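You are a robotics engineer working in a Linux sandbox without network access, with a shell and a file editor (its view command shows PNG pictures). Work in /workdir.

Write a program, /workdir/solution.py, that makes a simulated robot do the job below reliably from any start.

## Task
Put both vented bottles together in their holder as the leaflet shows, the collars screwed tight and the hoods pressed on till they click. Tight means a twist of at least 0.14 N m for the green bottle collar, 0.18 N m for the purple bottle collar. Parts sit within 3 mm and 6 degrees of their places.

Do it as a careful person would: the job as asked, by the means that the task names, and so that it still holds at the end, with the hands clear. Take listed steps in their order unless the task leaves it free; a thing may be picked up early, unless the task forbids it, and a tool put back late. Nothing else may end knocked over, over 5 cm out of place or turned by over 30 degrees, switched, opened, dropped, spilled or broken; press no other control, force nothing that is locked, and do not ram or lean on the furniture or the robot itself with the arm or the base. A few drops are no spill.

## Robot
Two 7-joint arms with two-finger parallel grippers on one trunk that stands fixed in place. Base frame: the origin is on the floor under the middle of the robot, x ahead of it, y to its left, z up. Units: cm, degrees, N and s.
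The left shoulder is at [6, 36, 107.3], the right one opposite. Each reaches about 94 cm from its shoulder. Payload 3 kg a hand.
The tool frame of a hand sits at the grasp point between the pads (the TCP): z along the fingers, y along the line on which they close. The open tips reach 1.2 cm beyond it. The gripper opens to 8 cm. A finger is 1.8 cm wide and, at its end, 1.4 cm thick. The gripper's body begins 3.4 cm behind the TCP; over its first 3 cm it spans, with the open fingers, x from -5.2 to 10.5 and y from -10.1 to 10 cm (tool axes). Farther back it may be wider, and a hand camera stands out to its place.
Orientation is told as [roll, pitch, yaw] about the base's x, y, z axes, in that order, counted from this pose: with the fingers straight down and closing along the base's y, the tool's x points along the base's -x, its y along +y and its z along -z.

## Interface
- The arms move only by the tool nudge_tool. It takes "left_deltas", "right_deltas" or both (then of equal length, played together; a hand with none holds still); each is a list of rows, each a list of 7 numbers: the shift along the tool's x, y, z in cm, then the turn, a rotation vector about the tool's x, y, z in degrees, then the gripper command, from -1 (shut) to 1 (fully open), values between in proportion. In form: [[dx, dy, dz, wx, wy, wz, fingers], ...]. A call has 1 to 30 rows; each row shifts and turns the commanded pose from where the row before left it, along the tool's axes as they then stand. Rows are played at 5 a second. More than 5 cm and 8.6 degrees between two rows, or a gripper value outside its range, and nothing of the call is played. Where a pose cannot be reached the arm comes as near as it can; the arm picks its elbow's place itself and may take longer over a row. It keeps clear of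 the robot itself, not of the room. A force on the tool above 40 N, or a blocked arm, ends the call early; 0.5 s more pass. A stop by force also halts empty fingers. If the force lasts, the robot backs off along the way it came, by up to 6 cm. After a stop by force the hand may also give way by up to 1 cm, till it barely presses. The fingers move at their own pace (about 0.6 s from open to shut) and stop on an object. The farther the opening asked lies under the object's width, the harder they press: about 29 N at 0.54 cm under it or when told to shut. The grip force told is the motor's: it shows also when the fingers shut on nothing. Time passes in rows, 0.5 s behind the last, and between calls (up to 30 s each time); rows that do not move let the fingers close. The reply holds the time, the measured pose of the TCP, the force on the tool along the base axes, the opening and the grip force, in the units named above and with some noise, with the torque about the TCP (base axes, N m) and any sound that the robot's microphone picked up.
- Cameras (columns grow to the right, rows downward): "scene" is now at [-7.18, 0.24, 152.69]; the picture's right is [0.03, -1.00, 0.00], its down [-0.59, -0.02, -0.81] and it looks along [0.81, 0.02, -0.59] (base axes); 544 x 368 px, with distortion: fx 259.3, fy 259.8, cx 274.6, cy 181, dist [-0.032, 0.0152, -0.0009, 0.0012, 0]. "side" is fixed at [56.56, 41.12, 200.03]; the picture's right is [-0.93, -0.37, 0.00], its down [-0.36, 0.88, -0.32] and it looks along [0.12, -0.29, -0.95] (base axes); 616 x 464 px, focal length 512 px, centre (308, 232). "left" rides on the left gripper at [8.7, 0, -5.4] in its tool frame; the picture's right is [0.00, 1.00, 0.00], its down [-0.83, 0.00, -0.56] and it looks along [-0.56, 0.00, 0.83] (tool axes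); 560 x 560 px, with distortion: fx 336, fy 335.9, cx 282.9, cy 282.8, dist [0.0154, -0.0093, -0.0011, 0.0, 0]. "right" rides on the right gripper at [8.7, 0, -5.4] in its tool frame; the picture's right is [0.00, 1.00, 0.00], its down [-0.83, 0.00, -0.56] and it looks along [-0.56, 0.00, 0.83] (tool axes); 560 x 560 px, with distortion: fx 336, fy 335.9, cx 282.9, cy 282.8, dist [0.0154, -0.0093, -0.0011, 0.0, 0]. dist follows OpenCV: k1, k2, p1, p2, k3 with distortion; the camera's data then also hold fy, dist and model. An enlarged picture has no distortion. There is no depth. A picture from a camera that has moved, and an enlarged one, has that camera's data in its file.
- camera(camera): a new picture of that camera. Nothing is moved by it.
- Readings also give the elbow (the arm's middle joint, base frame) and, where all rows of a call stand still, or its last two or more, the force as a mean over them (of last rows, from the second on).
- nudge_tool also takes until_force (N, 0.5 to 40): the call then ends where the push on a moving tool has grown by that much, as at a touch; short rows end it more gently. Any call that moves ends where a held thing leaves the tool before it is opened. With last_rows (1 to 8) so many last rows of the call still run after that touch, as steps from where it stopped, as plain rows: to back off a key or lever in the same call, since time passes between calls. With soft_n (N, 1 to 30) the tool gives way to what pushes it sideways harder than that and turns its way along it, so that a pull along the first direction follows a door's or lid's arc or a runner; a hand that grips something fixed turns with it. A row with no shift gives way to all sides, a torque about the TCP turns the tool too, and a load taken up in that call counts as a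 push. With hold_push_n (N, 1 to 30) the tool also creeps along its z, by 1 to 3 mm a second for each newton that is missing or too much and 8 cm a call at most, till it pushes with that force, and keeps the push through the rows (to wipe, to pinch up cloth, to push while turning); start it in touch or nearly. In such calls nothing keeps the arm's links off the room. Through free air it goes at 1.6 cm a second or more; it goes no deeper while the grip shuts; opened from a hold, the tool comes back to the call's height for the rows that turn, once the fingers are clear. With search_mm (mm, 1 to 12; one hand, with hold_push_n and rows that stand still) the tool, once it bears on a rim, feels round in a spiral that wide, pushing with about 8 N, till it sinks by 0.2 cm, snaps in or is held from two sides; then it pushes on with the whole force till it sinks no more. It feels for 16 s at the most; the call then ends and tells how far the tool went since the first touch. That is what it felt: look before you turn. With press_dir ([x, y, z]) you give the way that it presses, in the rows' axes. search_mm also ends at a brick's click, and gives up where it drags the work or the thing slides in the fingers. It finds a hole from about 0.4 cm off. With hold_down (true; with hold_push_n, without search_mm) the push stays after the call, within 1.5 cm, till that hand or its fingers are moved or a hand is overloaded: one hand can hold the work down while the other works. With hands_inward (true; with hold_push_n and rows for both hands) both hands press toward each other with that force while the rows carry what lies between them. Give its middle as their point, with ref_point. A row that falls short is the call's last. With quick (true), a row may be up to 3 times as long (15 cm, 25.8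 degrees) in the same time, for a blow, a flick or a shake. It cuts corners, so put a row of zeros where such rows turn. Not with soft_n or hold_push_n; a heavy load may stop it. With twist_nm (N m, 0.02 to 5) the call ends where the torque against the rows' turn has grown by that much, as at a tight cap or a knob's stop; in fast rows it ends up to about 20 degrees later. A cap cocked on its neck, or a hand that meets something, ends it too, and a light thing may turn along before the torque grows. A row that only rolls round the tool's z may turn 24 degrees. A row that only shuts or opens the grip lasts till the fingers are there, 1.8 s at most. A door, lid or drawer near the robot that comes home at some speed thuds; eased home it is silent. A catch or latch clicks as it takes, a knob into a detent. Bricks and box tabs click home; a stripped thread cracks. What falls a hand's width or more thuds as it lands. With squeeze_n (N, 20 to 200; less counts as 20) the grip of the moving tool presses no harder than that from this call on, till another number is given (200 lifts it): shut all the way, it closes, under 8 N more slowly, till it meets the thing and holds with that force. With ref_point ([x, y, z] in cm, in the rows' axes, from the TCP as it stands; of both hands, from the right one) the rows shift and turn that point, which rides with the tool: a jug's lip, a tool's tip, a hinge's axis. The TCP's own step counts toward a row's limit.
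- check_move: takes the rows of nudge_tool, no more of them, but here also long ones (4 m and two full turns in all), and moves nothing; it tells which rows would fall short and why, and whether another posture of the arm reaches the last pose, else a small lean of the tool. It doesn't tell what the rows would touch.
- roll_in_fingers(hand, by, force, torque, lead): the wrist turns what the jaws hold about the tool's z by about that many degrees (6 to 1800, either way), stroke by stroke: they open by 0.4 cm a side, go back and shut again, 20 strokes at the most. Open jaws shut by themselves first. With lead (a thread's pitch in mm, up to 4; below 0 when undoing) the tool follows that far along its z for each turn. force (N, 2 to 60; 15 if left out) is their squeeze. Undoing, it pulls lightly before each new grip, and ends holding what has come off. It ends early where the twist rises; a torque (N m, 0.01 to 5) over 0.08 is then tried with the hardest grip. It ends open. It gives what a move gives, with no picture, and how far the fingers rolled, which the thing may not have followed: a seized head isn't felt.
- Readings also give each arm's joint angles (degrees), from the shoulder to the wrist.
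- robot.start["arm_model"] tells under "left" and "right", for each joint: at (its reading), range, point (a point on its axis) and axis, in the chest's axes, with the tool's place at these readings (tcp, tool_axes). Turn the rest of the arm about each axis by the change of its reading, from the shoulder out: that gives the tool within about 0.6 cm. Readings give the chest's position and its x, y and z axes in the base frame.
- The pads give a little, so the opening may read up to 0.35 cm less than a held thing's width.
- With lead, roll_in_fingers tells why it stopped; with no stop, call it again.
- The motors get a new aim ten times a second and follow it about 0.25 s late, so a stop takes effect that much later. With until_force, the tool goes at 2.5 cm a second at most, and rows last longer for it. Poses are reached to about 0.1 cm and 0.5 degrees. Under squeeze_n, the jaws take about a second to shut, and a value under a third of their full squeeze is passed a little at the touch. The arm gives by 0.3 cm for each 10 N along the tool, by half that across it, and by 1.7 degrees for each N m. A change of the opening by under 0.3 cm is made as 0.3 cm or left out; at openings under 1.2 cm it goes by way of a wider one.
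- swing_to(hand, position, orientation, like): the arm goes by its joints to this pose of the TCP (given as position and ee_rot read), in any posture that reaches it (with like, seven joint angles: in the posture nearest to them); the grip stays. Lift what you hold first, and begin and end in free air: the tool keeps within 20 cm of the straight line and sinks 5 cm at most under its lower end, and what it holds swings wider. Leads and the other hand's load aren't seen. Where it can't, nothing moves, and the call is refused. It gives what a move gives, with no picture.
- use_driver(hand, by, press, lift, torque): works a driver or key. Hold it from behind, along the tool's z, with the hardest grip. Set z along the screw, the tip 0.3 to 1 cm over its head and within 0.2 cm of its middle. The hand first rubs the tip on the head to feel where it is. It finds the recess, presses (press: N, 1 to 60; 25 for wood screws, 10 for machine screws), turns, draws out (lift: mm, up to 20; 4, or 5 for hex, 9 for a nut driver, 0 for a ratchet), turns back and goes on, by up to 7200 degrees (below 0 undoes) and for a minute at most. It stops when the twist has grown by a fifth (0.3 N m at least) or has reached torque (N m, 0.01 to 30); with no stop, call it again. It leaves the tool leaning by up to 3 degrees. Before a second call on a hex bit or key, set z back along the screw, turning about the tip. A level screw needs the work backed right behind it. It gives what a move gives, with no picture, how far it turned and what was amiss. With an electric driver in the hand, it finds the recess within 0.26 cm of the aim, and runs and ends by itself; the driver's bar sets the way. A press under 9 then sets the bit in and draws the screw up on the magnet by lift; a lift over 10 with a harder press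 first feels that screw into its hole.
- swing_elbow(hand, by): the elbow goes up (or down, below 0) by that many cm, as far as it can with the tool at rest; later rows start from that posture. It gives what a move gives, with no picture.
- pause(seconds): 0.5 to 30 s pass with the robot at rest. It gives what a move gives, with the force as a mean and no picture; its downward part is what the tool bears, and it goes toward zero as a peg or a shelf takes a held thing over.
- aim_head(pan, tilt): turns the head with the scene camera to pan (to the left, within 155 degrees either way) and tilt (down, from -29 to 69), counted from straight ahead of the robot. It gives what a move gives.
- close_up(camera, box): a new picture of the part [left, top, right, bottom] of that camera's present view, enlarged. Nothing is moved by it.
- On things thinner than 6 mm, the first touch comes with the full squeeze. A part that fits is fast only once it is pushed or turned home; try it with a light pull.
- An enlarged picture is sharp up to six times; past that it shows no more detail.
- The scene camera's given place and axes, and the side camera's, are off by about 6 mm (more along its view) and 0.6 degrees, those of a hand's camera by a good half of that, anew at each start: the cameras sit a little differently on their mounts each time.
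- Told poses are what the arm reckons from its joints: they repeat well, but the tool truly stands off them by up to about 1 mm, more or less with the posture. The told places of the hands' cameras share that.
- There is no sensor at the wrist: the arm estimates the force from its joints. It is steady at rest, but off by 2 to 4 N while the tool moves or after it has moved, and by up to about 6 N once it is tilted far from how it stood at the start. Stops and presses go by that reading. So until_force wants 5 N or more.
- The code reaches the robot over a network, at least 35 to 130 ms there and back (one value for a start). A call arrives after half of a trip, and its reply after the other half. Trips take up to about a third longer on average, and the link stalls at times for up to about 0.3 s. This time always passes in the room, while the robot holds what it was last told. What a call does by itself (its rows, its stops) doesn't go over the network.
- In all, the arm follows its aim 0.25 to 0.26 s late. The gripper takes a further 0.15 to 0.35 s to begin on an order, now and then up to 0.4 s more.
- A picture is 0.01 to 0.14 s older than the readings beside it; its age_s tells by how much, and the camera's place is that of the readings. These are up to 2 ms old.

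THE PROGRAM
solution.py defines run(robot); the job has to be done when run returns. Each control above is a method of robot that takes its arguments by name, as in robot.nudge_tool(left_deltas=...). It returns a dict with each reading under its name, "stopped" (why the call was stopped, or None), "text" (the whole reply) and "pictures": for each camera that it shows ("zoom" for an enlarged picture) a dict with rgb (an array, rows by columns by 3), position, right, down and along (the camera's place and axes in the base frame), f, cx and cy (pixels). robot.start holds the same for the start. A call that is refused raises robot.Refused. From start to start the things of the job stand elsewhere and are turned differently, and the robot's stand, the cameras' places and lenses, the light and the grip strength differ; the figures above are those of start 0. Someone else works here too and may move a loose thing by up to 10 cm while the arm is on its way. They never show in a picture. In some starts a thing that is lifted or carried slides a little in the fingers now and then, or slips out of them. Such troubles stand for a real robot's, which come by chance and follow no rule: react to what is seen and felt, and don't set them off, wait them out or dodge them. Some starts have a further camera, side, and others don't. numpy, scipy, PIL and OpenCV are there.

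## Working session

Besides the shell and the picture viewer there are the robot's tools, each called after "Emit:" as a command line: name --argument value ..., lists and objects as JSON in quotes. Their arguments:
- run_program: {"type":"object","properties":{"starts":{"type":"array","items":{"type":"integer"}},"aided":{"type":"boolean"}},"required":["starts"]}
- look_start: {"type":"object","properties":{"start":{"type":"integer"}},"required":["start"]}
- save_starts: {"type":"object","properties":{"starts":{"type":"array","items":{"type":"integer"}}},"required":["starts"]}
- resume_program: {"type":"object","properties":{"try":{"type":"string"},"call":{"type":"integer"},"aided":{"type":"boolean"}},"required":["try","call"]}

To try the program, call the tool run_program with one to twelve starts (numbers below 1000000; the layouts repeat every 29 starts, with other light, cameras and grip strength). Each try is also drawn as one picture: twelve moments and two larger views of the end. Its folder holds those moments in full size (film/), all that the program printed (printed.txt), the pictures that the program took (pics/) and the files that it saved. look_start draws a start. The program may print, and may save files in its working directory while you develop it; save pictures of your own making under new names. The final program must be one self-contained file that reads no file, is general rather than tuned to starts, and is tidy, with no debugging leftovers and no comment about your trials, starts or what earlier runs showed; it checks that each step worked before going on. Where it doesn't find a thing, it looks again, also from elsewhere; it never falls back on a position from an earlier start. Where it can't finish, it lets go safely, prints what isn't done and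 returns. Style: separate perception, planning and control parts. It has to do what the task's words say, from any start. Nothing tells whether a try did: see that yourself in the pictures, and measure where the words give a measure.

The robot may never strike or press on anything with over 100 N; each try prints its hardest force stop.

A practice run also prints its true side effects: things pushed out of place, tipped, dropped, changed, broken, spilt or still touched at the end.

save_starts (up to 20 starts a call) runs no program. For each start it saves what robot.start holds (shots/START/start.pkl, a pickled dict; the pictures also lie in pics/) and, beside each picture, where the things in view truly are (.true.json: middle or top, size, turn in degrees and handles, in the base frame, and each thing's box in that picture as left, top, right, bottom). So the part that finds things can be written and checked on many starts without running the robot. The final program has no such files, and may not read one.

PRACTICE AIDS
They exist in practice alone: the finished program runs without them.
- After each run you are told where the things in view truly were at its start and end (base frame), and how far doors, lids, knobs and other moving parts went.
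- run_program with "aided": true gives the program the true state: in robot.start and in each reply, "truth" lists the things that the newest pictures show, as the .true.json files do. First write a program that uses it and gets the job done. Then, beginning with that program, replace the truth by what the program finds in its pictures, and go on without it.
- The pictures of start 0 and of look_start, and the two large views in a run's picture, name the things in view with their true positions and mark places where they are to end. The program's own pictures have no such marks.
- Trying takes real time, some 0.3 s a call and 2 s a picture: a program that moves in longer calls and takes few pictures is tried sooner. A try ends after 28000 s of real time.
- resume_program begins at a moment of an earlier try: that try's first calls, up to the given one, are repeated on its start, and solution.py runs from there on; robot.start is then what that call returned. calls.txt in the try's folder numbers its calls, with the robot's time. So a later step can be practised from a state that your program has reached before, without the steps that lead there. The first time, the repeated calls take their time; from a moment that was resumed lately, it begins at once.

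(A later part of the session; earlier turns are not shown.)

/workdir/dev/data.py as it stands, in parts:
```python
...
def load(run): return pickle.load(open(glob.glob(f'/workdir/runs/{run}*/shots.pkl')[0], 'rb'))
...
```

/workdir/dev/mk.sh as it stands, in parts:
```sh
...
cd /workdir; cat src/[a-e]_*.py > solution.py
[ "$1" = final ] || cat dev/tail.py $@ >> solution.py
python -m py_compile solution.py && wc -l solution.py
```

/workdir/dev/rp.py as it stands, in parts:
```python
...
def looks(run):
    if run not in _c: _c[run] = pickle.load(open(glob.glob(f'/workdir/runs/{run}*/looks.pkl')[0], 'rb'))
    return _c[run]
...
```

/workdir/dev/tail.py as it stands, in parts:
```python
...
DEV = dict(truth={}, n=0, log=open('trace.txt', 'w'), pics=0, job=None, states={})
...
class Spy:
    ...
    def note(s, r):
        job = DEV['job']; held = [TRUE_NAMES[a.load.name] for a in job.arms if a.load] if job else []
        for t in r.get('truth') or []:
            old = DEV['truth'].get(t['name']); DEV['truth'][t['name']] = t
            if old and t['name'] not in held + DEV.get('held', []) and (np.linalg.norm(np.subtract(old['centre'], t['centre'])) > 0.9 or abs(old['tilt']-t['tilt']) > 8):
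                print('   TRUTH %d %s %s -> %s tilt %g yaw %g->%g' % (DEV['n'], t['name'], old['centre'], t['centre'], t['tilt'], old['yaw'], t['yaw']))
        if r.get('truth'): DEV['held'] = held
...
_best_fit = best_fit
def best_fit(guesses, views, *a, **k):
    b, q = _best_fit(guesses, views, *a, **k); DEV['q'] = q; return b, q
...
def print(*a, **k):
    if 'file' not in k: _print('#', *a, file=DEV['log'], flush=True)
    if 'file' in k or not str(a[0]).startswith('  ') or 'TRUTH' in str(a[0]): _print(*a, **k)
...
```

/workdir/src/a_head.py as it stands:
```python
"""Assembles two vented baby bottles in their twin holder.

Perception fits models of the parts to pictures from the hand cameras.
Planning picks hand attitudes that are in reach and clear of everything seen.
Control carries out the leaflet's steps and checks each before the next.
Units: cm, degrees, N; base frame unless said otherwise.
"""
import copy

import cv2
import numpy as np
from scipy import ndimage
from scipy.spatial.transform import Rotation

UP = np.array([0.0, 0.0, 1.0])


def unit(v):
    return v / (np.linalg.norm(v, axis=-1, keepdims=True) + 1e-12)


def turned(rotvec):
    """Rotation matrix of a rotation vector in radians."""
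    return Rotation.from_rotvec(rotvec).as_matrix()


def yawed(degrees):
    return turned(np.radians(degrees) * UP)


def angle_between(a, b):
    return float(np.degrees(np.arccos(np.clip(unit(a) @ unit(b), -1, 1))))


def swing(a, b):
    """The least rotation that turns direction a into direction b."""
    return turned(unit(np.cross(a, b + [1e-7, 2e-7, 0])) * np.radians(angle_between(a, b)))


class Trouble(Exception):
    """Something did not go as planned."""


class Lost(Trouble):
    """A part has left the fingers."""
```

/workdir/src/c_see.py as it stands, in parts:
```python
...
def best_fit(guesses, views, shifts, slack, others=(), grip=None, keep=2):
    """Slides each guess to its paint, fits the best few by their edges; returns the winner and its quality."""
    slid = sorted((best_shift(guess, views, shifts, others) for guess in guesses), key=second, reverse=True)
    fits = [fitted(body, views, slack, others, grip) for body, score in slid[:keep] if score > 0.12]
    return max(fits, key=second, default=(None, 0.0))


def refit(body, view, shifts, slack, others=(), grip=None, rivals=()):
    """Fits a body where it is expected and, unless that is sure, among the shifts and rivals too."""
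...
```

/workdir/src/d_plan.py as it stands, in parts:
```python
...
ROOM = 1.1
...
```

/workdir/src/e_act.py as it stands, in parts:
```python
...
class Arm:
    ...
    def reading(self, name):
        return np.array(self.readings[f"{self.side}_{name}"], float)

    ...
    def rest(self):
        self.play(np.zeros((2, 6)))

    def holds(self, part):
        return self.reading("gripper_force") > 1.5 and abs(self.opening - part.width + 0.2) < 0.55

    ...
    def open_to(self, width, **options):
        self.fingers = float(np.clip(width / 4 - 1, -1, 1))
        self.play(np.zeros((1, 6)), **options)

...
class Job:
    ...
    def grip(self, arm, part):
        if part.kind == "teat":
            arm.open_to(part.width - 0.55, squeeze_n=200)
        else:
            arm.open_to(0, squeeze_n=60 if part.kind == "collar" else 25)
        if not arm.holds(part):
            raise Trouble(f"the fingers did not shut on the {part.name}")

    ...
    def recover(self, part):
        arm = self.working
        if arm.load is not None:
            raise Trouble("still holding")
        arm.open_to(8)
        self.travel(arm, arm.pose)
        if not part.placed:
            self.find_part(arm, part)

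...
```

Emit:
run_program --starts '[0,3,4]' --aided true

```text
start 0: the program crashed; ended at 119 s after 82 calls; force stops 0; side effects: none; picture: runs/021_start0/film.png
truly, at the start (base frame, cm): twin bottle holder middle [75.0, 1.8, 92.8], turned -65.0 degrees; tall vented bottle middle [76.0, 28.5, 98.1], turned -91.0 degrees; wide vent tube middle [76.6, 36.5, 98.1], turned 179.0 degrees; wide latex teat middle [68.4, 20.6, 93.4], turned 179.0 degrees; short vented bottle middle [78.7, -25.6, 96.6], turned -85.0 degrees; narrow vent tube middle [79.9, -33.6, 96.6], turned -175.0 degrees; narrow latex teat middle [70.5, -18.4, 93.4], turned -175.0 degrees; green bottle collar middle [75.9, 20.0, 92.5], turned 179.0 degrees; green teat hood middle [68.0, 28.6, 93.6], turned 179.0 degrees; purple bottle collar middle [77.9, -17.2, 92.5], turned -175.0 degrees; purple teat hood middle [70.7, -26.4, 93.6], turned -175.0 degrees; short bottle rack middle [74.6, -25.5, 94.7], turned -85.0 degrees; tall bottle rack middle [72.0, 28.0, 96.2], turned -91.0 degrees
truly, at the end (base frame, cm): twin bottle holder middle [75.0, 1.8, 92.8], turned -65.0 degrees; tall vented bottle middle [72.8, 6.5, 98.5], turned -81.0 degrees; wide vent tube middle [76.6, 36.5, 98.1], turned 179.0 degrees; wide latex teat middle [68.4, 20.6, 93.4], turned 179.0 degrees; short vented bottle middle [77.2, -2.9, 97.0], turned -70.0 degrees; narrow vent tube middle [77.3, -2.9, 99.5], turned -125.0 degrees; narrow latex teat middle [70.5, -18.4, 93.4], turned -175.0 degrees; green bottle collar middle [75.9, 20.0, 92.5], turned 179.0 degrees; green teat hood middle [68.0, 28.6, 93.6], turned 179.0 degrees; purple bottle collar middle [77.9, -17.2, 92.5],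 turned -175.0 degrees; purple teat hood middle [70.7, -26.4, 93.6], turned -175.0 degrees; bottle leaflet middle [91.5, 38.5, 104.3], turned -90.0 degrees; tall bottle rack middle [72.0, 28.0, 96.2], turned -91.0 degrees; orange half middle [106.0, 45.0, 92.9]; juice glass middle [109.0, 35.5, 95.0], turned -90.0 degrees; orange half middle [106.0, 54.0, 92.9]
calls 82 pics 28 real 143 cpu 18
Traceback (most recent call last):
  File "solution.py", line 1507, in run
    try: _run(Spy(robot))
         ~~~~^^^^^^^^^^^^
  File "solution.py", line 1434, in run
    Job(robot).run()
    ~~~~~~~~~~~~~~^^
  File "solution.py", line 1424, in run
    action(part)
    ~~~~~~^^^^^^
  File "solution.py", line 1318, in place
    arm = self.take(part)
  File "solution.py", line 1240, in take
    self.travel(arm, shifted(pose, back), within=0.2)
    ~~~~~~~~~~~^^^^^^^^^^^^^^^^^^^^^^^^^^^^^^^^^^^^^^
  File "solution.py", line 1163, in travel
    arm.go(raised_to(arm.pose, height), raised_to(pose, height), **options)
    ~~~~~~^^^^^^^^^^^^^^^^^^^^^^^^^^^^^^^^^^^^^^^^^^^^^^^^^^^^^^^^^^^^^^^^^
  File "solution.py", line 1103, in go
    stopped = self.move(*poses, **options)
  File "solution.py", line 1094, in move
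    stopped = self.play(rows[first:first + 30], **options)
  File "solution.py", line 1075, in play
    self.readings = self.robot.nudge_tool(**{f"{self.side}_deltas": rows}, **options)
                    ~~~~~~~~~~~~~~~~~~~~~^^^^^^^^^^^^^^^^^^^^^^^^^^^^^^^^^^^^^^^^^^^^
  File "solution.py", line 1458, in call
    r = getattr(s.r, name)(**k); s.note(r)
                                 ~~~~~~^^^
  File "solution.py", line 1453, in note
    print('   TRUTH %d %s %s -> %s tilt %g yaw %g->%g' % (DEV['n'], t['name'], old['centre'], t['centre'], t['tilt'], old['yaw'], t['yaw']))
                                                                                                           ~^^^^^^^^
KeyError: 'tilt'

start 3: the program crashed; ended at 130 s after 93 calls; force stops 0; side effects: none; picture: runs/021_start3/film.png
truly, at the start (base frame, cm): twin bottle holder middle [78.8, 1.5, 92.8], turned -74.0 degrees; tall vented bottle middle [74.9, 28.1, 98.1], turned -93.0 degrees; wide vent tube middle [75.8, 36.0, 98.1], turned 177.0 degrees; wide latex teat middle [67.1, 20.4, 93.4], turned 177.0 degrees; short vented bottle middle [80.2, -25.0, 96.6], turned -88.0 degrees; narrow vent tube middle [81.0, -33.0, 96.6], turned -178.0 degrees; narrow latex teat middle [72.4, -17.3, 93.4], turned -178.0 degrees; green bottle collar middle [74.5, 19.6, 92.5], turned 177.0 degrees; green teat hood middle [66.9, 28.4, 93.6], turned 177.0 degrees; purple bottle collar middle [79.8, -16.5, 92.5], turned -178.0 degrees; purple teat hood middle [72.2, -25.3, 93.6], turned -178.0 degrees; short bottle rack middle [76.2, -24.7, 94.7], turned -88.0 degrees; tall bottle rack middle [70.9, 27.7, 96.2], turned -93.0 degrees
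truly, at the end (base frame, cm): twin bottle holder middle [78.7, 1.5, 92.8], turned -74.0 degrees; tall vented bottle middle [77.2, 6.5, 98.5], turned -78.0 degrees; wide vent tube middle [75.8, 36.0, 98.1], turned 177.0 degrees; wide latex teat middle [67.1, 20.4, 93.4], turned 177.0 degrees; short vented bottle middle [80.0, -3.5, 97.0], turned -72.0 degrees; narrow vent tube middle [80.0, -3.4, 99.5], turned -153.0 degrees; narrow latex teat middle [72.4, -17.3, 93.4], turned -178.0 degrees; green bottle collar middle [74.5, 19.6, 92.5], turned 177.0 degrees; green teat hood middle [66.9, 28.4, 93.6], turned 177.0 degrees; purple bottle collar middle [79.8, -16.5, 92.5], turned -178.0 degrees; purple teat hood middle [72.2, -25.3, 93.6], turned -178.0 degrees; bottle leaflet middle [91.5, 38.5, 104.3], turned -90.0 degrees; tall bottle rack middle [70.9, 27.7, 96.2], turned -93.0 degrees; orange half middle [106.0, 45.0, 92.9]; juice glass middle [109.0, 35.5, 95.0], turned -90.0 degrees; orange half middle [106.0, 54.0, 92.9]
calls 93 pics 29 real 153 cpu 18
Traceback (most recent call last):
  File "solution.py", line 1507, in run
    try: _run(Spy(robot))
         ~~~~^^^^^^^^^^^^
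  File "solution.py", line 1434, in run
    Job(robot).run()
    ~~~~~~~~~~~~~~^^
  File "solution.py", line 1424, in run
    action(part)
    ~~~~~~^^^^^^
  File "solution.py", line 1318, in place
    arm = self.take(part)
  File "solution.py", line 1240, in take
    self.travel(arm, shifted(pose, back), within=0.2)
    ~~~~~~~~~~~^^^^^^^^^^^^^^^^^^^^^^^^^^^^^^^^^^^^^^
  File "solution.py", line 1163, in travel
    arm.go(raised_to(arm.pose, height), raised_to(pose, height), **options)
    ~~~~~~^^^^^^^^^^^^^^^^^^^^^^^^^^^^^^^^^^^^^^^^^^^^^^^^^^^^^^^^^^^^^^^^^
  File "solution.py", line 1103, in go
    stopped = self.move(*poses, **options)
  File "solution.py", line 1094, in move
    stopped = self.play(rows[first:first + 30], **options)
  File "solution.py", line 1075, in play
    self.readings = self.robot.nudge_tool(**{f"{self.side}_deltas": rows}, **options)
                    ~~~~~~~~~~~~~~~~~~~~~^^^^^^^^^^^^^^^^^^^^^^^^^^^^^^^^^^^^^^^^^^^^
  File "solution.py", line 1458, in call
    r = getattr(s.r, name)(**k); s.note(r)
                                 ~~~~~~^^^
  File "solution.py", line 1453, in note
    print('   TRUTH %d %s %s -> %s tilt %g yaw %g->%g' % (DEV['n'], t['name'], old['centre'], t['centre'], t['tilt'], old['yaw'], t['yaw']))
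                                                                                                           ~^^^^^^^^
KeyError: 'tilt'

start 4: the program ran to its end; ended at 312 s after 197 calls; force stops 0; side effects: none; picture: runs/021_start4/film.png
truly, at the start (base frame, cm): twin bottle holder middle [78.1, 4.7, 92.8], turned -87.0 degrees; tall vented bottle middle [75.7, 29.3, 98.1], turned -89.0 degrees; wide vent tube middle [76.1, 37.3, 98.1], turned -179.0 degrees; wide latex teat middle [68.4, 21.2, 93.4], turned -179.0 degrees; short vented bottle middle [78.1, -21.5, 96.6], turned -87.0 degrees; narrow vent tube middle [79.0, -29.5, 96.6], turned -177.0 degrees; narrow latex teat middle [70.1, -14.0, 93.4], turned -177.0 degrees; green bottle collar middle [75.9, 20.8, 92.5], turned -179.0 degrees; green teat hood middle [67.7, 29.1, 93.6], turned -179.0 degrees; purple bottle collar middle [77.6, -13.1, 92.5], turned -177.0 degrees; purple teat hood middle [70.1, -22.0, 93.6], turned -177.0 degrees; tall bottle rack middle [71.8, 28.7, 96.2], turned -89.0 degrees; short bottle rack middle [74.0, -21.3, 94.7], turned -87.0 degrees; bottle leaflet middle [91.5, 38.5, 104.3], turned -90.0 degrees
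truly, at the end (base frame, cm): twin bottle holder middle [78.1, 4.7, 92.8], turned -87.0 degrees; tall vented bottle middle [77.7, 9.8, 98.5], turned -74.0 degrees; wide vent tube middle [77.6, 9.8, 101.0], turned 172.0 degrees; wide latex teat middle [68.5, 20.4, 93.4], turned -178.0 degrees; short vented bottle middle [78.3, -0.5, 97.0], turned -72.0 degrees; narrow vent tube middle [78.4, -0.5, 99.5], turned -166.0 degrees; narrow latex teat middle [78.4, -0.5, 104.5], turned -120.0 degrees; green bottle collar middle [76.0, 20.2, 92.5], turned -178.0 degrees; green teat hood middle [67.7, 29.5, 93.6], turned -179.0 degrees; purple bottle collar middle [77.6, -12.5, 92.5], turned -177.0 degrees; purple teat hood middle [70.1, -22.1, 93.6], turned -176.0 degrees; tall bottle rack middle [71.8, 28.0, 96.2], turned -88.0 degrees; short bottle rack middle [74.0, -20.7, 94.7], turned -87.0 degrees
2.8] -> [109.0, 18.0, 92.8] tilt 0 yaw -90->-90
   TRUTH 176 carrot chunk [109.0, 18.0, 92.8] -> [109.0, 23.0, 92.8] tilt 0 yaw -90->-90
   TRUTH 177 carrot chunk [109.0, 23.0, 92.8] -> [109.0, 18.0, 92.8] tilt 0 yaw -90->-90
   TRUTH 177 carrot chunk [109.0, 18.0, 92.8] -> [109.0, 23.0, 92.8] tilt 0 yaw -90->-90
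   TRUTH 178 carrot chunk [109.0, 23.0, 92.8] -> [109.0, 18.0, 92.8] tilt 0 yaw -90->-90
   TRUTH 178 carrot chunk [109.0, 18.0, 92.8] -> [109.0, 23.0, 92.8] tilt 0 yaw -90->-90
   TRUTH 179 carrot chunk [109.0, 23.0, 92.8] -> [109.0, 18.0, 92.8] tilt 0 yaw -90->-90
   TRUTH 179 carrot chunk [109.0, 18.0, 92.8] -> [109.0, 23.0, 92.8] tilt 0 yaw -90->-90
   TRUTH 180 carrot chunk [109.0, 23.0, 92.8] -> [109.0, 18.0, 92.8] tilt 0 yaw -90->-90
   TRUTH 180 carrot chunk [109.0, 18.0, 92.8] -> [109.0, 23.0, 92.8] tilt 0 yaw -90->-90
   TRUTH 181 carrot chunk [109.0, 23.0, 92.8] -> [109.0, 18.0, 92.8] tilt 0 yaw -90->-90
   TRUTH 181 carrot chunk [109.0, 18.0, 92.8] -> [109.0, 23.0, 92.8] tilt 0 yaw -90->-90
Trouble: the fingers did not shut on the green teat
   TRUTH 182 carrot chunk [109.0, 23.0, 92.8] -> [109.0, 18.0, 92.8] tilt 0 yaw -90->-90
   TRUTH 182 carrot chunk [109.0, 18.0, 92.8] -> [109.0, 23.0, 92.8] tilt 0 yaw -90->-90
   TRUTH 183 carrot chunk [109.0, 23.0, 92.8] -> [109.0, 18.0, 92.8] tilt 0 yaw -90->-90
   TRUTH 188 carrot chunk [109.0, 18.0, 92.8] -> [109.0, 23.0, 92.8] tilt 0 yaw -90->-90
   TRUTH 189 carrot chunk [109.0, 23.0, 92.8] -> [109.0, 18.0, 92.8] tilt 0 yaw -90->-90
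   TRUTH 189 carrot chunk [109.0, 18.0, 92.8] -> [109.0, 23.0, 92.8] tilt 0 yaw -90->-90
   TRUTH 190 carrot chunk [109.0, 23.0, 92.8] -> [109.0, 18.0, 92.8] tilt 0 yaw -90->-90
   TRUTH 190 carrot chunk [109.0, 18.0, 92.8] -> [109.0, 23.0, 92.8] tilt 0 yaw -90->-90
   TRUTH 191 carrot chunk [109.0, 23.0, 92.8] -> [109.0, 18.0, 92.8] tilt 0 yaw -90->-90
   TRUTH 191 carrot chunk [109.0, 18.0, 92.8] -> [109.0, 23.0, 92.8] tilt 0 yaw -90->-90
   TRUTH 192 carrot chunk [109.0, 23.0, 92.8] -> [109.0, 18.0, 92.8] tilt 0 yaw -90->-90
   TRUTH 192 carrot chunk [109.0, 18.0, 92.8] -> [109.0, 23.0, 92.8] tilt 0 yaw -90->-90
Trouble: the fingers did not shut on the green teat
   TRUTH 193 carrot chunk [109.0, 23.0, 92.8] -> [109.0, 18.0, 92.8] tilt 0 yaw -90->-90
   TRUTH 193 carrot chunk [109.0, 18.0, 92.8] -> [109.0, 23.0, 92.8] tilt 0 yaw -90->-90
   TRUTH 194 carrot chunk [109.0, 23.0, 92.8] -> [109.0, 18.0, 92.8] tilt 0 yaw -90->-90
calls 197 pics 64 real 318 cpu 24
```

```bash
cd /workdir; grep -v TRUTH runs/021_start4/trace.txt | grep -B8 -A3 "did not shut" | head -40 | cut -c1-230; grep -v carrot runs/021_start4/trace.txt | grep -B3 -A1 "TRUTH" | head -20 | cut -c1-230;  grep -A4 "squeeze_n': 200" runs/021_start4/trace.txt | grep -v TRUTH| head -8 | cut -c1-200
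```

```text
     see_again purple teat True err [-0.14 -0.12  0.31] tilt 0.7/0 q 0.12 0.0s
108 r 8 {'until_force': 10} [69.98, -14.27, 98.6] [ -0. -20.  -5.] F [-1.3, -0.1, 0.8] Tz -0.01 w 3.38 0.0 
109 camera {'camera': 'right'}
     see_again purple teat True err [-0.07 -0.12  0.18] tilt 0.4/0 q 0.12 0.0s
110 r 4 {'until_force': 10} [69.97, -14.2, 93.4] [  0. -20.  -5.] F [-0.9, -0.3, 2.0] Tz -0.1 w 3.38 0.1 
111 camera {'camera': 'right'}
     see_again purple teat True err [-0.04 -0.14  0.15] tilt 0.1/0 q 0.12 0.1s
112 r 1 {'squeeze_n': 200} [69.97, -14.21, 93.41] [  0. -20.  -5.] F [-1.0, -0.4, 2.0] Tz -0.1 w 1.48 35.6 STOP stopped in row 1 (right hand): the held thing left the tool; the commanded pose is now the
# Trouble: the fingers did not shut on the purple teat
113 r 1  [69.97, -14.2, 93.38] [  0. -20.  -5.] F [-0.7, 0.1, 0.9] Tz 0.04 w 7.96 0.0 
114 r 6  [69.95, -14.16, 109.58] [  0. -20.  -5.] F [-0.6, 0.3, 0.8] Tz -0.13 w 7.96 0.1 
115 r 5  [59.79, -17.98, 115.39] [ 0. -5. 20.] F [-0.5, -0.3, 2.5] Tz -0.11 w 7.96 0.0 
--
152 l 8 {'until_force': 10} [68.26, 20.97, 98.29] [  0. -20.  20.] F [0.5, -0.3, 0.5] Tz -0.02 w 4.38 0.2 
153 l 1 {'until_force': 10} [68.33, 21.14, 98.27] [ -0. -20.  20.] F [0.4, -0.5, -0.2] Tz 0.06 w 4.38 0.0 
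154 camera {'camera': 'left'}
     see_again green teat True err [ 0.03 -0.09 -0.01] tilt 0.1/0 q 0.26 0.0s
155 l 4 {'until_force': 10} [68.32, 21.04, 93.29] [  0. -20.  20.] F [0.0, 0.6, 1.3] Tz 0.0 w 4.38 0.1 
156 camera {'camera': 'left'}
     see_again green teat True err [ 0.03 -0.1  -0.  ] tilt 0.1/0 q 0.26 0.1s
157 l 1 {'squeeze_n': 200} [68.31, 21.04, 93.3] [  0. -20.  20.] F [-0.1, 0.6, 1.2] Tz 0.0 w 2.32 20.5 STOP stopped in row 1 (left hand): the held thing left the tool; the commanded pose is now the 
# Trouble: the fingers did not shut on the green teat
158 l 1  [68.31, 21.04, 93.29] [  0. -20.  20.] F [0.1, 0.8, 1.1] Tz -0.02 w 8.0 0.0 
159 l 6  [68.32, 21.05, 109.52] [  0. -20.  20.] F [0.5, -0.4, -0.5] Tz 0.0 w 8.0 0.1 
160 l 7  [58.05, 24.85, 115.41] [  0.  -5. -20.] F [1.6, -0.7, -1.3] Tz 0.02 w 8.0 0.1 
--
164 l 8 {'until_force': 10} [68.46, 20.35, 98.09] [  0. -20. -50.] F [0.6, 0.2, 0.8] Tz -0.02 w 4.4 0.1 
165 l 1 {'until_force': 10} [68.47, 20.41, 98.21] [ -0. -20. -50.] F [1.0, 0.5, -0.3] Tz -0.06 w 4.4 0.0 
166 camera {'camera': 'left'}
     see_again green teat True err [ 0.02 -0.06  0.01] tilt 0.4/0 q 0.26 0.0s
167 l 4 {'until_force': 10} [68.47, 20.4, 93.35] [  0. -20. -50.] F [0.8, -0.4, 0.0] Tz -0.04 w 4.4 0.1 
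168 camera {'camera': 'left'}
     see_again green teat True err [ 0.03 -0.07 -0.01] tilt 0.2/0 q 0.26 0.0s
169 l 1 {'squeeze_n': 200} [68.47, 20.42, 93.36] [  0. -20. -50.] F [0.8, -0.3, 0.0] Tz -0.04 w 2.34 22.3 STOP stopped in row 1 (left hand): the held thing left the tool; the commanded pose is now the 
# Trouble: the fingers did not shut on the green teat
170 l 1  [68.47, 20.42, 93.36] [  0. -20. -50.] F [0.8, -0.2, -0.1] Tz -0.03 w 8.0 0.0 
171 l 6  [68.47, 20.44, 109.55] [  0. -20. -50.] F [0.7, -0.1, -0.7] Tz 0.05 w 8.0 0.1 
172 l 6  [58.17, 24.05, 115.34] [  0.  -5. -20.] F [0.5, -0.7, 0.5] Tz -0.02 w 8.0 0.1 
--
176 l 8 {'until_force': 10} [68.41, 20.4, 98.08] [ -0. -20. -50.] F [-0.7, 0.1, -0.2] Tz 0.04 w 4.4 0.1 
     see_again purple teat True err [-0.04 -0.14  0.15] tilt 0.1/0 q 0.12 0.1s
112 r 1 {'squeeze_n': 200} [69.97, -14.21, 93.41] [  0. -20.  -5.] F [-1.0, -0.4, 2.0] Tz -0.1 w 1.48 35.6 STOP stopped in row 1 (right hand): the held thing left the tool; the commanded pose is now the
# Trouble: the fingers did not shut on the purple teat
#    TRUTH 113 narrow latex teat [70.1, -14.2, 93.4] -> [70.3, -16.2, 93.4] tilt 0 yaw -175->174
113 r 1  [69.97, -14.2, 93.38] [  0. -20.  -5.] F [-0.7, 0.1, 0.9] Tz 0.04 w 7.96 0.0 
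112 r 1 {'squeeze_n': 200} [69.97, -14.21, 93.41] [  0. -20.  -5.] F [-1.0, -0.4, 2.0] Tz -0.1 w 1.48 35.6 STOP stopped in row 1 (right hand): the held thing left the tool; the commanded pose is now t
# Trouble: the fingers did not shut on the purple teat
113 r 1  [69.97, -14.2, 93.38] [  0. -20.  -5.] F [-0.7, 0.1, 0.9] Tz 0.04 w 7.96 0.0 
114 r 6  [69.95, -14.16, 109.58] [  0. -20.  -5.] F [-0.6, 0.3, 0.8] Tz -0.13 w 7.96 0.1 
--
123 r 1 {'squeeze_n': 200} [70.2, -16.24, 93.57] [  0. -20. -35.] F [-0.2, -0.2, 1.0] Tz -0.13 w 1.8 12.2 
124 r 2  [70.2, -16.34, 95.27] [  0. -20. -35.] F [0.3, -0.4, 0.8] Tz 0.03 w 1.5 37.5 STOP stopped in row 2 (right hand): the held thing left the tool; the commanded pose is now the
125 r 2  [70.19, -16.31, 95.27] [  0. -20. -35.] F [0.2, -0.2, 0.6] Tz 0.05 w 1.5 36.9 
```

```bash
cd /workdir; cat > dev/ed.py <<'E'
A, B, C, D, E, T = 'src/a_head.py', 'src/b_model.py', 'src/c_see.py', 'src/d_plan.py', 'src/e_act.py', 'dev/tail.py'
def sub(f, a, b, n=1):
    s = open(f).read(); assert s.count(a) >= 1, (f, a); open(f, 'w').write(s.replace(a, b) if n == 0 else s.replace(a, b, n))
def span(f, a, b, new):
    s = open(f).read(); i = s.index(a); j = len(s) if b is None else s.index(b, i + 1); open(f, 'w').write(s[:i] + new + s[j:])
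E
python - <<'EOF'
exec(open('dev/ed.py').read())
sub(E, 'self.reading("gripper_force") > 1.5 and abs(self.opening - part.width + 0.2) < 0.55', 'self.reading("gripper_force") > 0.9 and 0.5 * part.width < self.opening < part.width + 0.4')
sub(E, '''            arm.open_to(part.width - 0.55, squeeze_n=200)
''', '''            arm.open_to(part.width - 0.33, squeeze_n=200)
            arm.rest()
''')
sub(E, '''        arm.open_to(8)
''', '''        arm.open_to(max(part.width + ROOM, arm.opening))
''')
sub(T, "            if old and t['name'] not in held", "            if old and 'tilt' in t and t['name'] != 'carrot chunk' and t['name'] not in held")
sub(T, "old['yaw'], t['yaw']))", "old.get('yaw', 0), t.get('yaw', 0)))")
sub(T, "abs(old['tilt']-t['tilt'])", "abs(old.get('tilt', 0)-t['tilt'])")
sub(T, "def best_fit(guesses, views, *a, **k):", "_refit = refit\ndef refit(*a, **k):\n    b, q = _refit(*a, **k); DEV['q'] = q; return b, q\ndef best_fit(guesses, views, *a, **k):")
EOF
python - <<'E'
import pickle,collections
L=pickle.load(open('/workdir/runs/021_start4/looks.pkl','rb')); print(list(L[max(L)]['truth']))
E
dev/mk.sh
```

```text
['twin bottle holder', 'tall vented bottle', 'wide vent tube', 'wide latex teat', 'short vented bottle', 'narrow vent tube', 'narrow latex teat', 'green bottle collar', 'green teat hood', 'purple bottle collar', 'purple teat hood', 'tall bottle rack', 'short bottle rack', 'bottle leaflet', 'puree pot', 'dark coffee pod', 'coffee bean dish', 'mild coffee pod', 'decaf coffee pod', 'water jug', 'juice glass', 'carrot chunk']
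1513 solution.py
```

Emit:
run_program --starts '[0,4,5]' --aided true

```text
start 0: the program ran to its end; ended at 638 s after 456 calls; force stops 0; side effects: none; picture: runs/022_start0/film.png
truly, at the start (base frame, cm): twin bottle holder middle [75.0, 1.8, 92.8], turned -65.0 degrees; tall vented bottle middle [76.0, 28.5, 98.1], turned -91.0 degrees; wide vent tube middle [76.6, 36.5, 98.1], turned 179.0 degrees; wide latex teat middle [68.4, 20.6, 93.4], turned 179.0 degrees; short vented bottle middle [78.7, -25.6, 96.6], turned -85.0 degrees; narrow vent tube middle [79.9, -33.6, 96.6], turned -175.0 degrees; narrow latex teat middle [70.5, -18.4, 93.4], turned -175.0 degrees; green bottle collar middle [75.9, 20.0, 92.5], turned 179.0 degrees; green teat hood middle [68.0, 28.6, 93.6], turned 179.0 degrees; purple bottle collar middle [77.9, -17.2, 92.5], turned -175.0 degrees; purple teat hood middle [70.7, -26.4, 93.6], turned -175.0 degrees; short bottle rack middle [74.6, -25.5, 94.7], turned -85.0 degrees; tall bottle rack middle [72.0, 28.0, 96.2], turned -91.0 degrees
truly, at the end (base frame, cm): twin bottle holder middle [75.3, 1.9, 92.8], turned -65.0 degrees; tall vented bottle middle [73.1, 6.5, 98.5], turned -159.0 degrees; wide vent tube middle [73.1, 6.5, 101.0], turned 77.0 degrees; wide latex teat middle [73.1, 6.5, 107.5], turned 64.0 degrees; short vented bottle middle [77.5, -2.8, 97.0], turned 169.0 degrees; narrow vent tube middle [77.4, -2.9, 99.5], turned 122.0 degrees; narrow latex teat middle [77.4, -2.9, 104.5], turned 142.0 degrees; green bottle collar middle [73.1, 6.5, 105.2], turned 115.0 degrees; green teat hood middle [73.1, 6.5, 108.0], turned 159.0 degrees; purple bottle collar middle [77.5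, -2.8, 102.2], turned -86.0 degrees; purple teat hood middle [77.2, -3.8, 105.2], turned -137.0 degrees; tall bottle rack middle [72.0, 28.0, 96.2], turned -91.0 degrees; short bottle rack middle [74.6, -25.5, 94.7], turned -85.0 degrees
sweep right 20 90 40
sweep left 15 20 90
calls 456 pics 100 real 1011 cpu 35

start 4: the program ran to its end; ended at 670 s after 472 calls; force stops 0; side effects: feed short hood is still touched; picture: runs/022_start4/film.png
truly, at the start (base frame, cm): twin bottle holder middle [78.1, 4.7, 92.8], turned -87.0 degrees; tall vented bottle middle [75.7, 29.3, 98.1], turned -89.0 degrees; wide vent tube middle [76.1, 37.3, 98.1], turned -179.0 degrees; wide latex teat middle [68.4, 21.2, 93.4], turned -179.0 degrees; short vented bottle middle [78.1, -21.5, 96.6], turned -87.0 degrees; narrow vent tube middle [79.0, -29.5, 96.6], turned -177.0 degrees; narrow latex teat middle [70.1, -14.0, 93.4], turned -177.0 degrees; green bottle collar middle [75.9, 20.8, 92.5], turned -179.0 degrees; green teat hood middle [67.7, 29.1, 93.6], turned -179.0 degrees; purple bottle collar middle [77.6, -13.1, 92.5], turned -177.0 degrees; purple teat hood middle [70.1, -22.0, 93.6], turned -177.0 degrees; tall bottle rack middle [71.8, 28.7, 96.2], turned -89.0 degrees; short bottle rack middle [74.0, -21.3, 94.7], turned -87.0 degrees; bottle leaflet middle [91.5, 38.5, 104.3], turned -90.0 degrees
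truly, at the end (base frame, cm): twin bottle holder middle [78.2, 4.6, 92.8], turned -87.0 degrees; tall vented bottle middle [78.1, 9.8, 98.5], turned -132.0 degrees; wide vent tube middle [78.1, 9.8, 101.0], turned 108.0 degrees; wide latex teat middle [78.1, 9.8, 107.5], turned 87.0 degrees; short vented bottle middle [78.6, -0.5, 97.0], turned 165.0 degrees; narrow vent tube middle [78.6, -0.5, 99.5], turned 100.0 degrees; narrow latex teat middle [78.6, -0.5, 104.5], turned 49.0 degrees; green bottle collar middle [78.1, 9.8, 105.2], turned 110.0 degrees; green teat hood middle [67.7, 29.2, 93.6], turned -179.0 degrees; purple bottle collar middle [78.6, -0.5, 102.2], turned -168.0 degrees; purple teat hood middle [68.1, 1.0, 115.4], turned -167.0 degrees; short bottle rack middle [74.0, -21.3, 94.7], turned -87.0 degrees; puree pot middle [93.0, 5.0, 93.5], turned -90.0 degrees; tall bottle rack middle [71.8, 28.7, 96.2], turned -89.0 degrees; coffee bean dish middle [94.0, -18.0, 93.3], turned -90.0 degrees; water jug middle [105.0, -5.0, 97.0], turned 0.0 degrees
   TRUTH 108 narrow latex teat [70.1, -14.0, 93.4] -> [75.7, -17.9, 93.4] tilt 0 yaw -177->-177
Trouble: the purple teat has been moved
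sweep right 20 70 40
Trouble: no hand can take the green collar
Trouble: no hand can take the green collar
sweep left 15 25 90
Trouble: the purple hood does not go in
Not done: still holding
calls 472 pics 112 real 999 cpu 43

start 5: the program ran to its end; ended at 598 s after 405 calls; force stops 0; side effects: none; picture: runs/022_start5/film.png
truly, at the start (base frame, cm): twin bottle holder middle [74.4, 2.9, 92.8], turned -92.0 degrees; tall vented bottle middle [75.6, 28.3, 98.1], turned -93.0 degrees; wide vent tube middle [76.5, 36.3, 98.1], turned 177.0 degrees; wide latex teat middle [67.7, 20.7, 93.4], turned 177.0 degrees; short vented bottle middle [79.2, -21.9, 96.6], turned -79.0 degrees; narrow vent tube middle [81.2, -29.6, 96.6], turned -169.0 degrees; narrow latex teat middle [70.4, -15.4, 93.4], turned -169.0 degrees; green bottle collar middle [75.2, 19.8, 92.5], turned 177.0 degrees; green teat hood middle [67.6, 28.7, 93.6], turned 177.0 degrees; purple bottle collar middle [77.6, -13.5, 92.5], turned -169.0 degrees; purple teat hood middle [71.4, -23.4, 93.6], turned -169.0 degrees; tall bottle rack middle [71.6, 28.0, 96.2], turned -93.0 degrees; short bottle rack middle [75.2, -22.1, 94.7], turned -79.0 degrees; bottle leaflet middle [91.5, 38.5, 104.3], turned -90.0 degrees
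truly, at the end (base frame, cm): twin bottle holder middle [74.6, 2.8, 92.8], turned -92.0 degrees; tall vented bottle middle [74.9, 7.9, 98.5], turned -163.0 degrees; wide vent tube middle [74.9, 7.9, 101.0], turned 70.0 degrees; wide latex teat middle [74.9, 7.9, 107.5], turned 59.0 degrees; short vented bottle middle [74.5, -2.4, 97.0], turned -146.0 degrees; narrow vent tube middle [74.4, -2.5, 99.5], turned 158.0 degrees; narrow latex teat middle [74.5, -2.4, 104.5], turned 164.0 degrees; green bottle collar middle [74.9, 7.9, 105.2], turned 101.0 degrees; green teat hood middle [74.9, 7.9, 108.0], turned 163.0 degrees; purple bottle collar middle [74.5, -2.4, 102.2], turned -71.0 degrees; purple teat hood middle [74.5, -2.4, 105.0], turned -149.0 degrees; tall bottle rack middle [71.6, 28.0, 96.2], turned -93.0 degrees; short bottle rack middle [75.2, -22.1, 94.7], turned -79.0 degrees
sweep right 15 100 70
sweep left 15 25 90
calls 405 pics 92 real 954 cpu 32
```

```bash
cd /workdir; for s in 0 4 5; do echo "== $s"; grep -E "^#|see_seated (purple|green) (collar|hood)|hood" runs/022_start$s/trace.txt | grep -vE "short|  collar aside" | sed -n '/purple collar/,$p' | sed 's/     see_//; s/tilt/t/; s/stopped in row/row/' | cut -c1-170 | awk '{k=$1" "$2" "$3; if (k==p && $1=="seated" && $3=="collar") {n++; if (n%3) next} else n=0; p=k; print}' ; done
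```

```text
== 0
seated purple collar [0.06 0.04 0.4 ] err [-0.01  0.03 -0.11] t 0.5/0 yaw -85 bottle -69 z 101.6 q 0.70 0.1s
#    seated purple collar aside 0.06 high 0.04 t 0.4
# sweep right 20 90 40
seated purple collar [ 0.01 -0.04  0.13] err [-0.05  0.03 -0.1 ] t 0.3/0 yaw -85 bottle -69 z 101.6 q 0.59 0.2s
seated purple collar [ 0.04 -0.15  0.44] err [ 0.03  0.08 -0.03] t 0.3/0 yaw 155 bottle -77 z 101.5 q 0.58 0.2s
seated purple collar [ 0.04 -0.25  0.38] err [-0.02  0.03 -0.05] t 0.3/0 yaw 36 bottle -81 z 101.4 q 0.56 0.2s
seated purple collar [ 0.03 -0.33  0.32] err [-0.01 -0.03 -0.06] t 0.3/0 yaw -82 bottle -87 z 101.3 q 0.56 0.2s
seated purple collar [ 0.04 -0.44  0.38] err [ 0.01 -0.02 -0.06] t 0.3/0 yaw 161 bottle -87 z 101.2 q 0.54 0.2s
seated purple collar [ 0.02 -0.52  0.38] err [ 0.03  0.03 -0.  ] t 0.3/0 yaw 47 bottle -87 z 101.1 q 0.59 0.2s
seated purple collar [ 0.33 -0.55  0.83] err [-0.04 -0.83  0.17] t 2.2/0 yaw -67 bottle -178 z 101.1 q 0.46 0.2s
#    tighten 28 [ 0.29 -0.21  0.21] [ 0.04 -0.26  0.1 ] [-2.6  0.4  3.8] row 16 (right hand): the torque grew by the amount asked; the commanded pose is now the measured 
seated purple collar [ 0.33 -0.6   2.49] err [-0.44 -1.16  0.15] t 0.9/0 yaw -84 bottle 173 z 101.1 q 0.37 0.2s
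seated green collar [ 0.03 -0.02  0.42] err [ 0.03 -0.04 -0.01] t 0.3/0 yaw 109 bottle -82 z 104.6 q 0.84 0.1s
#    seated green collar aside 0.03 high -0.02 t 0.4
# sweep left 15 20 90
seated green collar [ 0.06 -0.05  0.52] err [ 0.02  0.03 -0.03] t 0.2/0 yaw 109 bottle -82 z 104.6 q 0.76 0.1s
seated green collar [ 0.07 -0.29  0.64] err [-0.03  0.11 -0.06] t 0.2/0 yaw -161 bottle -91 z 104.4 q 0.78 0.3s
seated green collar [ 0.05 -0.48  0.57] err [ 0.06  0.06 -0.08] t 0.2/0 yaw -69 bottle -93 z 104.2 q 0.77 0.3s
#    tighten 28 [-0.32  0.33 -0.15] [-0.42  0.18  0.07] [0.  1.4 1.5] row 3 (left hand): the torque grew by the amount asked; the commanded pose is now the measured one
seated green collar [ 0.05 -0.55  0.5 ] err [ 0.02  0.08 -0.05] t 0.2/0 yaw 114 bottle -159 z 104.1 q 0.83 0.3s
again purple hood True err [-0.02  0.04  0.18] t 1.0/0 q 0.96 0.0s
again purple hood True err [-0.04  0.03  0.07] t 0.4/0 q 0.96 0.0s
again purple hood True err [-0.07  0.03 -0.01] t 0.0/0 q 0.86 0.0s
held purple hood True err [-0.01 -0.11 -0.1 ] t 2.2/1 q 0.65 0.0s
held purple hood True err [-0.04 -0.05 -0.08] t 1.3/1 q 0.68 0.0s
#    press -0.03999999999999204 [-0.7  1.7  5.7] False 4.33
#    press -0.060000000000002274 [-1.3  2.5  9.3] False 4.35
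#    press -0.1700000000000017 [-0.3  2.8 10.6] False 4.35
#    press -0.3499999999999943 [-0.5  3.8 13.2] False 4.36
#    press -0.75 [-2.9  3.7 10.7] False 4.37
#    press -0.9099999999999966 [-1.9  3.7 11.3] False 4.36
#    press -1.0300000000000011 [-2.9  3.5 14.2] False 4.36
#    press -1.2999999999999972 [-4.5  3.7 13.4] False 4.36
seated purple hood [ 0.   -0.06  3.84] err [ 0.11  0.1  -0.2 ] t 3.9/15 yaw -137 bottle 169 z 102.2 q 0.42 0.2s
#    seated purple hood aside 0.00 high -0.06 t 3.8
again green hood True err [-0.12  0.04  0.17] t 1.0/0 q 0.87 0.0s
again green hood True err [-0.07  0.06  0.06] t 0.2/0 q 0.94 0.0s
again green hood True err [-0.06  0.03  0.04] t 0.4/0 q 0.79 0.0s
held green hood True err [-0.05  0.04 -0.01] t 0.3/0 q 0.77 0.0s
held green hood True err [0.   0.14 0.02] t 0.3/0 q 0.77 0.0s
#    press -0.030000000000001137 [0.7 1.7 4.5] False 5.33
#    press -0.07000000000000739 [ 0.7  1.1 10. ] False 5.33
#    press -0.0800000000000125 [-1.6  1.  15.7] False 5.33
#    press -0.09000000000000341 [-1.3  0.5 14.9] False 5.33
#    press -0.1600000000000108 [-1.7  1.6 19.9] True 5.33
seated green hood [0.1  0.02 0.19] err [-0.05  0.07 -0.03] t 0.2/0 yaw 159 bottle -159 z 105.7 q 0.84 0.1s
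#    seated green hood aside 0.10 high 0.02 t 0.2
== 4
seated purple collar [ 0.03 -0.05  0.59] err [-0.06  0.01 -0.15] t 0.0/0 yaw -172 bottle -72 z 101.6 q 0.82 0.1s
#    seated purple collar aside 0.03 high -0.05 t 0.6
# sweep right 20 70 40
seated purple collar [ 0.05 -0.05  0.39] err [-0.05 -0.03 -0.09] t 0.2/0 yaw -172 bottle -72 z 101.6 q 0.51 0.3s
seated purple collar [ 0.05 -0.15  0.48] err [ 0.01 -0.14 -0.09] t 0.2/0 yaw 68 bottle -85 z 101.5 q 0.51 0.2s
seated purple collar [ 0.4  -0.37  2.26] err [ 0.14  0.19 -0.24] t 2.8/0 yaw -52 bottle -92 z 101.4 q 0.39 0.2s
seated purple collar [ 0.06 -0.34  0.64] err [ 0.01 -0.08 -0.08] t 0.2/0 yaw -169 bottle -97 z 101.3 q 0.51 0.3s
seated purple collar [ 0.06 -0.44  0.64] err [-0.02 -0.1  -0.07] t 0.2/0 yaw 73 bottle -103 z 101.2 q 0.54 0.2s
seated purple collar [ 0.04 -0.54  0.76] err [-0.05 -0.11 -0.07] t 0.1/0 yaw -45 bottle -107 z 101.1 q 0.55 0.3s
seated purple collar [ 0.25 -0.65  2.2 ] err [-0.23 -0.66  0.16] t 1.3/0 yaw -163 bottle 168 z 101.1 q 0.44 0.3s
#    tighten 28 [ 0.   -0.25 -0.16] [-0.13 -0.06 -0.12] [-1.5 -1.6  4.9] row 3 (right hand): the torque grew by the amount asked; the commanded pose is now the measured o
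seated purple collar [ 0.67 -0.6   3.2 ] err [-0.87 -1.56  0.97] t 2.9/0 yaw -167 bottle 165 z 101.1 q 0.30 0.3s
# Trouble: no hand can take the green collar
# Trouble: no hand can take the green collar
seated green collar [0.07 0.08 0.41] err [-0.1  -0.12 -0.08] t 0.1/0 yaw 103 bottle -74 z 104.6 q 0.82 0.1s
#    seated green collar aside 0.07 high 0.08 t 0.4
# sweep left 15 25 90
seated green collar [0.06 0.06 0.24] err [-0.02 -0.17 -0.08] t 0.1/0 yaw 103 bottle -74 z 104.6 q 0.68 0.1s
seated green collar [ 0.03 -0.2   0.07] err [-0.03 -0.11 -0.1 ] t 0.1/0 yaw -168 bottle -84 z 104.4 q 0.69 0.3s
seated green collar [ 0.08 -0.36  0.36] err [ 0.02 -0.07 -0.09] t 0.1/0 yaw -72 bottle -83 z 104.2 q 0.71 0.4s
#    tighten 28 [0.2  0.28 0.  ] [-0.14  0.31 -0.08] [ 0.6 -0.2  3. ] row 3 (left hand): the torque grew by the amount asked; the commanded pose is now the measured one
seated green collar [ 0.02 -0.56  0.09] err [ 0.   -0.15 -0.17] t 0.1/0 yaw 110 bottle -132 z 104.1 q 0.85 0.3s
again purple hood True err [-0.26 -0.12  0.12] t 1.7/0 q 0.80 0.0s
again purple hood True err [-0.22 -0.05  0.03] t 0.7/0 q 0.92 0.0s
again purple hood True err [-0.22 -0.07 -0.04] t 0.2/0 q 0.83 0.0s
held purple hood True err [-0.13 -0.16 -0.12] t 0.9/1 q 0.76 0.0s
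held purple hood True err [-0.12 -0.17 -0.12] t 1.5/1 q 0.81 0.0s
held purple hood True err [-0.07 -0.12 -0.12] t 1.0/0 q 0.75 0.0s
held purple hood True err [-0.15 -0.08 -0.14] t 1.3/2 q 0.81 0.0s
held purple hood True err [-0.14 -0.15 -0.07] t 0.8/1 q 0.80 0.0s
held purple hood True err [-0.12 -0.11 -0.07] t 1.0/1 q 0.81 0.0s
held purple hood True err [-0.15 -0.14 -0.05] t 0.8/1 q 0.82 0.0s
# Trouble: the purple hood does not go in
# Not done: still holding
== 5
seated purple collar [ 0.01 -0.03  0.05] err [ 0.02  0.06 -0.18] t 0.3/0 yaw -104 bottle -61 z 101.6 q 0.80 0.1s
#    seated purple collar aside 0.01 high -0.03 t 0.0
# sweep right 15 100 70
seated purple collar [ 0.01 -0.02  0.05] err [-0.05  0.09 -0.15] t 0.2/0 yaw -104 bottle -61 z 101.6 q 0.55 0.2s
seated purple collar [ 0.01 -0.18  0.07] err [ 0.02  0.03 -0.12] t 0.2/0 yaw 50 bottle -64 z 101.4 q 0.57 0.2s
seated purple collar [ 0.02 -0.35  0.06] err [-0.01  0.04 -0.2 ] t 0.1/0 yaw -149 bottle -60 z 101.3 q 0.58 0.2s
seated purple collar [ 0.02 -0.49  0.05] err [-0.   -0.02 -0.11] t 1.1/1 yaw 8 bottle -78 z 101.1 q 0.53 0.2s
#    tighten 28 [-0.05  0.21 -0.05] [-0.12 -0.03 -0.01] [-0.2  1.1  1.1] row 14 (right hand): the torque grew by the amount asked; the commanded pose is now the measured 
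seated purple collar [ 0.11 -0.38  1.03] err [-0.01  0.03 -0.13] t 0.1/0 yaw -71 bottle -146 z 101.1 q 0.55 0.2s
seated green collar [ 0.04 -0.06  0.18] err [-0.04  0.06 -0.04] t 0.1/0 yaw 112 bottle -72 z 104.6 q 0.87 0.1s
#    seated green collar aside 0.04 high -0.06 t 0.2
# sweep left 15 25 90
seated green collar [0.   0.   0.28] err [-0.02  0.05 -0.03] t 0.2/0 yaw 112 bottle -72 z 104.6 q 0.70 0.1s
seated green collar [ 0.02 -0.24  0.4 ] err [ 0.01  0.09 -0.04] t 0.3/0 yaw -157 bottle -79 z 104.4 q 0.71 0.3s
seated green collar [ 0.   -0.44  0.4 ] err [-0.02  0.   -0.03] t 0.3/0 yaw -65 bottle -84 z 104.2 q 0.74 0.3s
#    tighten 28 [0.04 0.03 0.01] [-0.07 -0.11  0.01] [-0.1  1.  -0.1] row 14 (left hand): the torque grew by the amount asked; the commanded pose is now the measured one
seated green collar [ 0.04 -0.53  0.38] err [-0.04  0.07 -0.01] t 0.1/0 yaw 100 bottle -163 z 104.1 q 0.80 0.3s
again purple hood True err [-0.17 -0.05  0.15] t 1.3/0 q 0.94 0.0s
again purple hood True err [-0.16 -0.01 -0.01] t 0.6/0 q 0.94 0.0s
again purple hood True err [-0.15 -0.03 -0.03] t 0.2/0 q 0.83 0.0s
held purple hood True err [-0.1  -0.04 -0.1 ] t 1.2/1 q 0.71 0.0s
held purple hood True err [-0.12 -0.07 -0.17] t 2.3/1 q 0.78 0.0s
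#    press -0.030000000000001137 [ 1.6 -1.4  3.7] False 4.36
#    press -0.04999999999999716 [ 1.1 -1.5  6.5] False 4.36
#    press -0.1700000000000017 [ 1.4 -0.2  9.1] True 4.36
seated purple hood [0.15 0.02 1.28] err [-0.07 -0.08 -0.1 ] t 1.2/0 yaw -149 bottle -146 z 102.7 q 0.79 0.1s
#    seated purple hood aside 0.15 high 0.02 t 1.3
again green hood True err [-0.22  0.07  0.21] t 1.0/0 q 0.85 0.0s
again green hood True err [-0.13  0.08  0.09] t 0.3/0 q 0.93 0.0s
again green hood True err [-0.12  0.09  0.03] t 0.3/0 q 0.92 0.0s
held green hood True err [-0.22  0.13  0.02] t 0.5/0 q 0.79 0.0s
held green hood True err [-0.2   0.15 -0.02] t 0.3/1 q 0.80 0.0s
#    press -0.07000000000000739 [-1.  -1.6  5. ] False 5.33
#    press -0.09000000000000341 [-1.  -1.4  7. ] False 5.33
#    press -0.10000000000000853 [-1.1 -0.9  9.4] False 5.33
#    press -0.10999999999999943 [-2.6  0.6 16.1] False 5.33
#    press -0.14000000000000057 [-3.3  1.5 17.2] False 5.33
#    press -0.18999999999999773 [-4.4  1.9 21.7] True 5.33
seated green hood [ 0.02 -0.08  0.25] err [-0.1   0.08  0.01] t 0.4/0 yaw 163 bottle -163 z 105.7 q 0.73 0.1s
#    seated green hood aside 0.02 high -0.08 t 0.3
```

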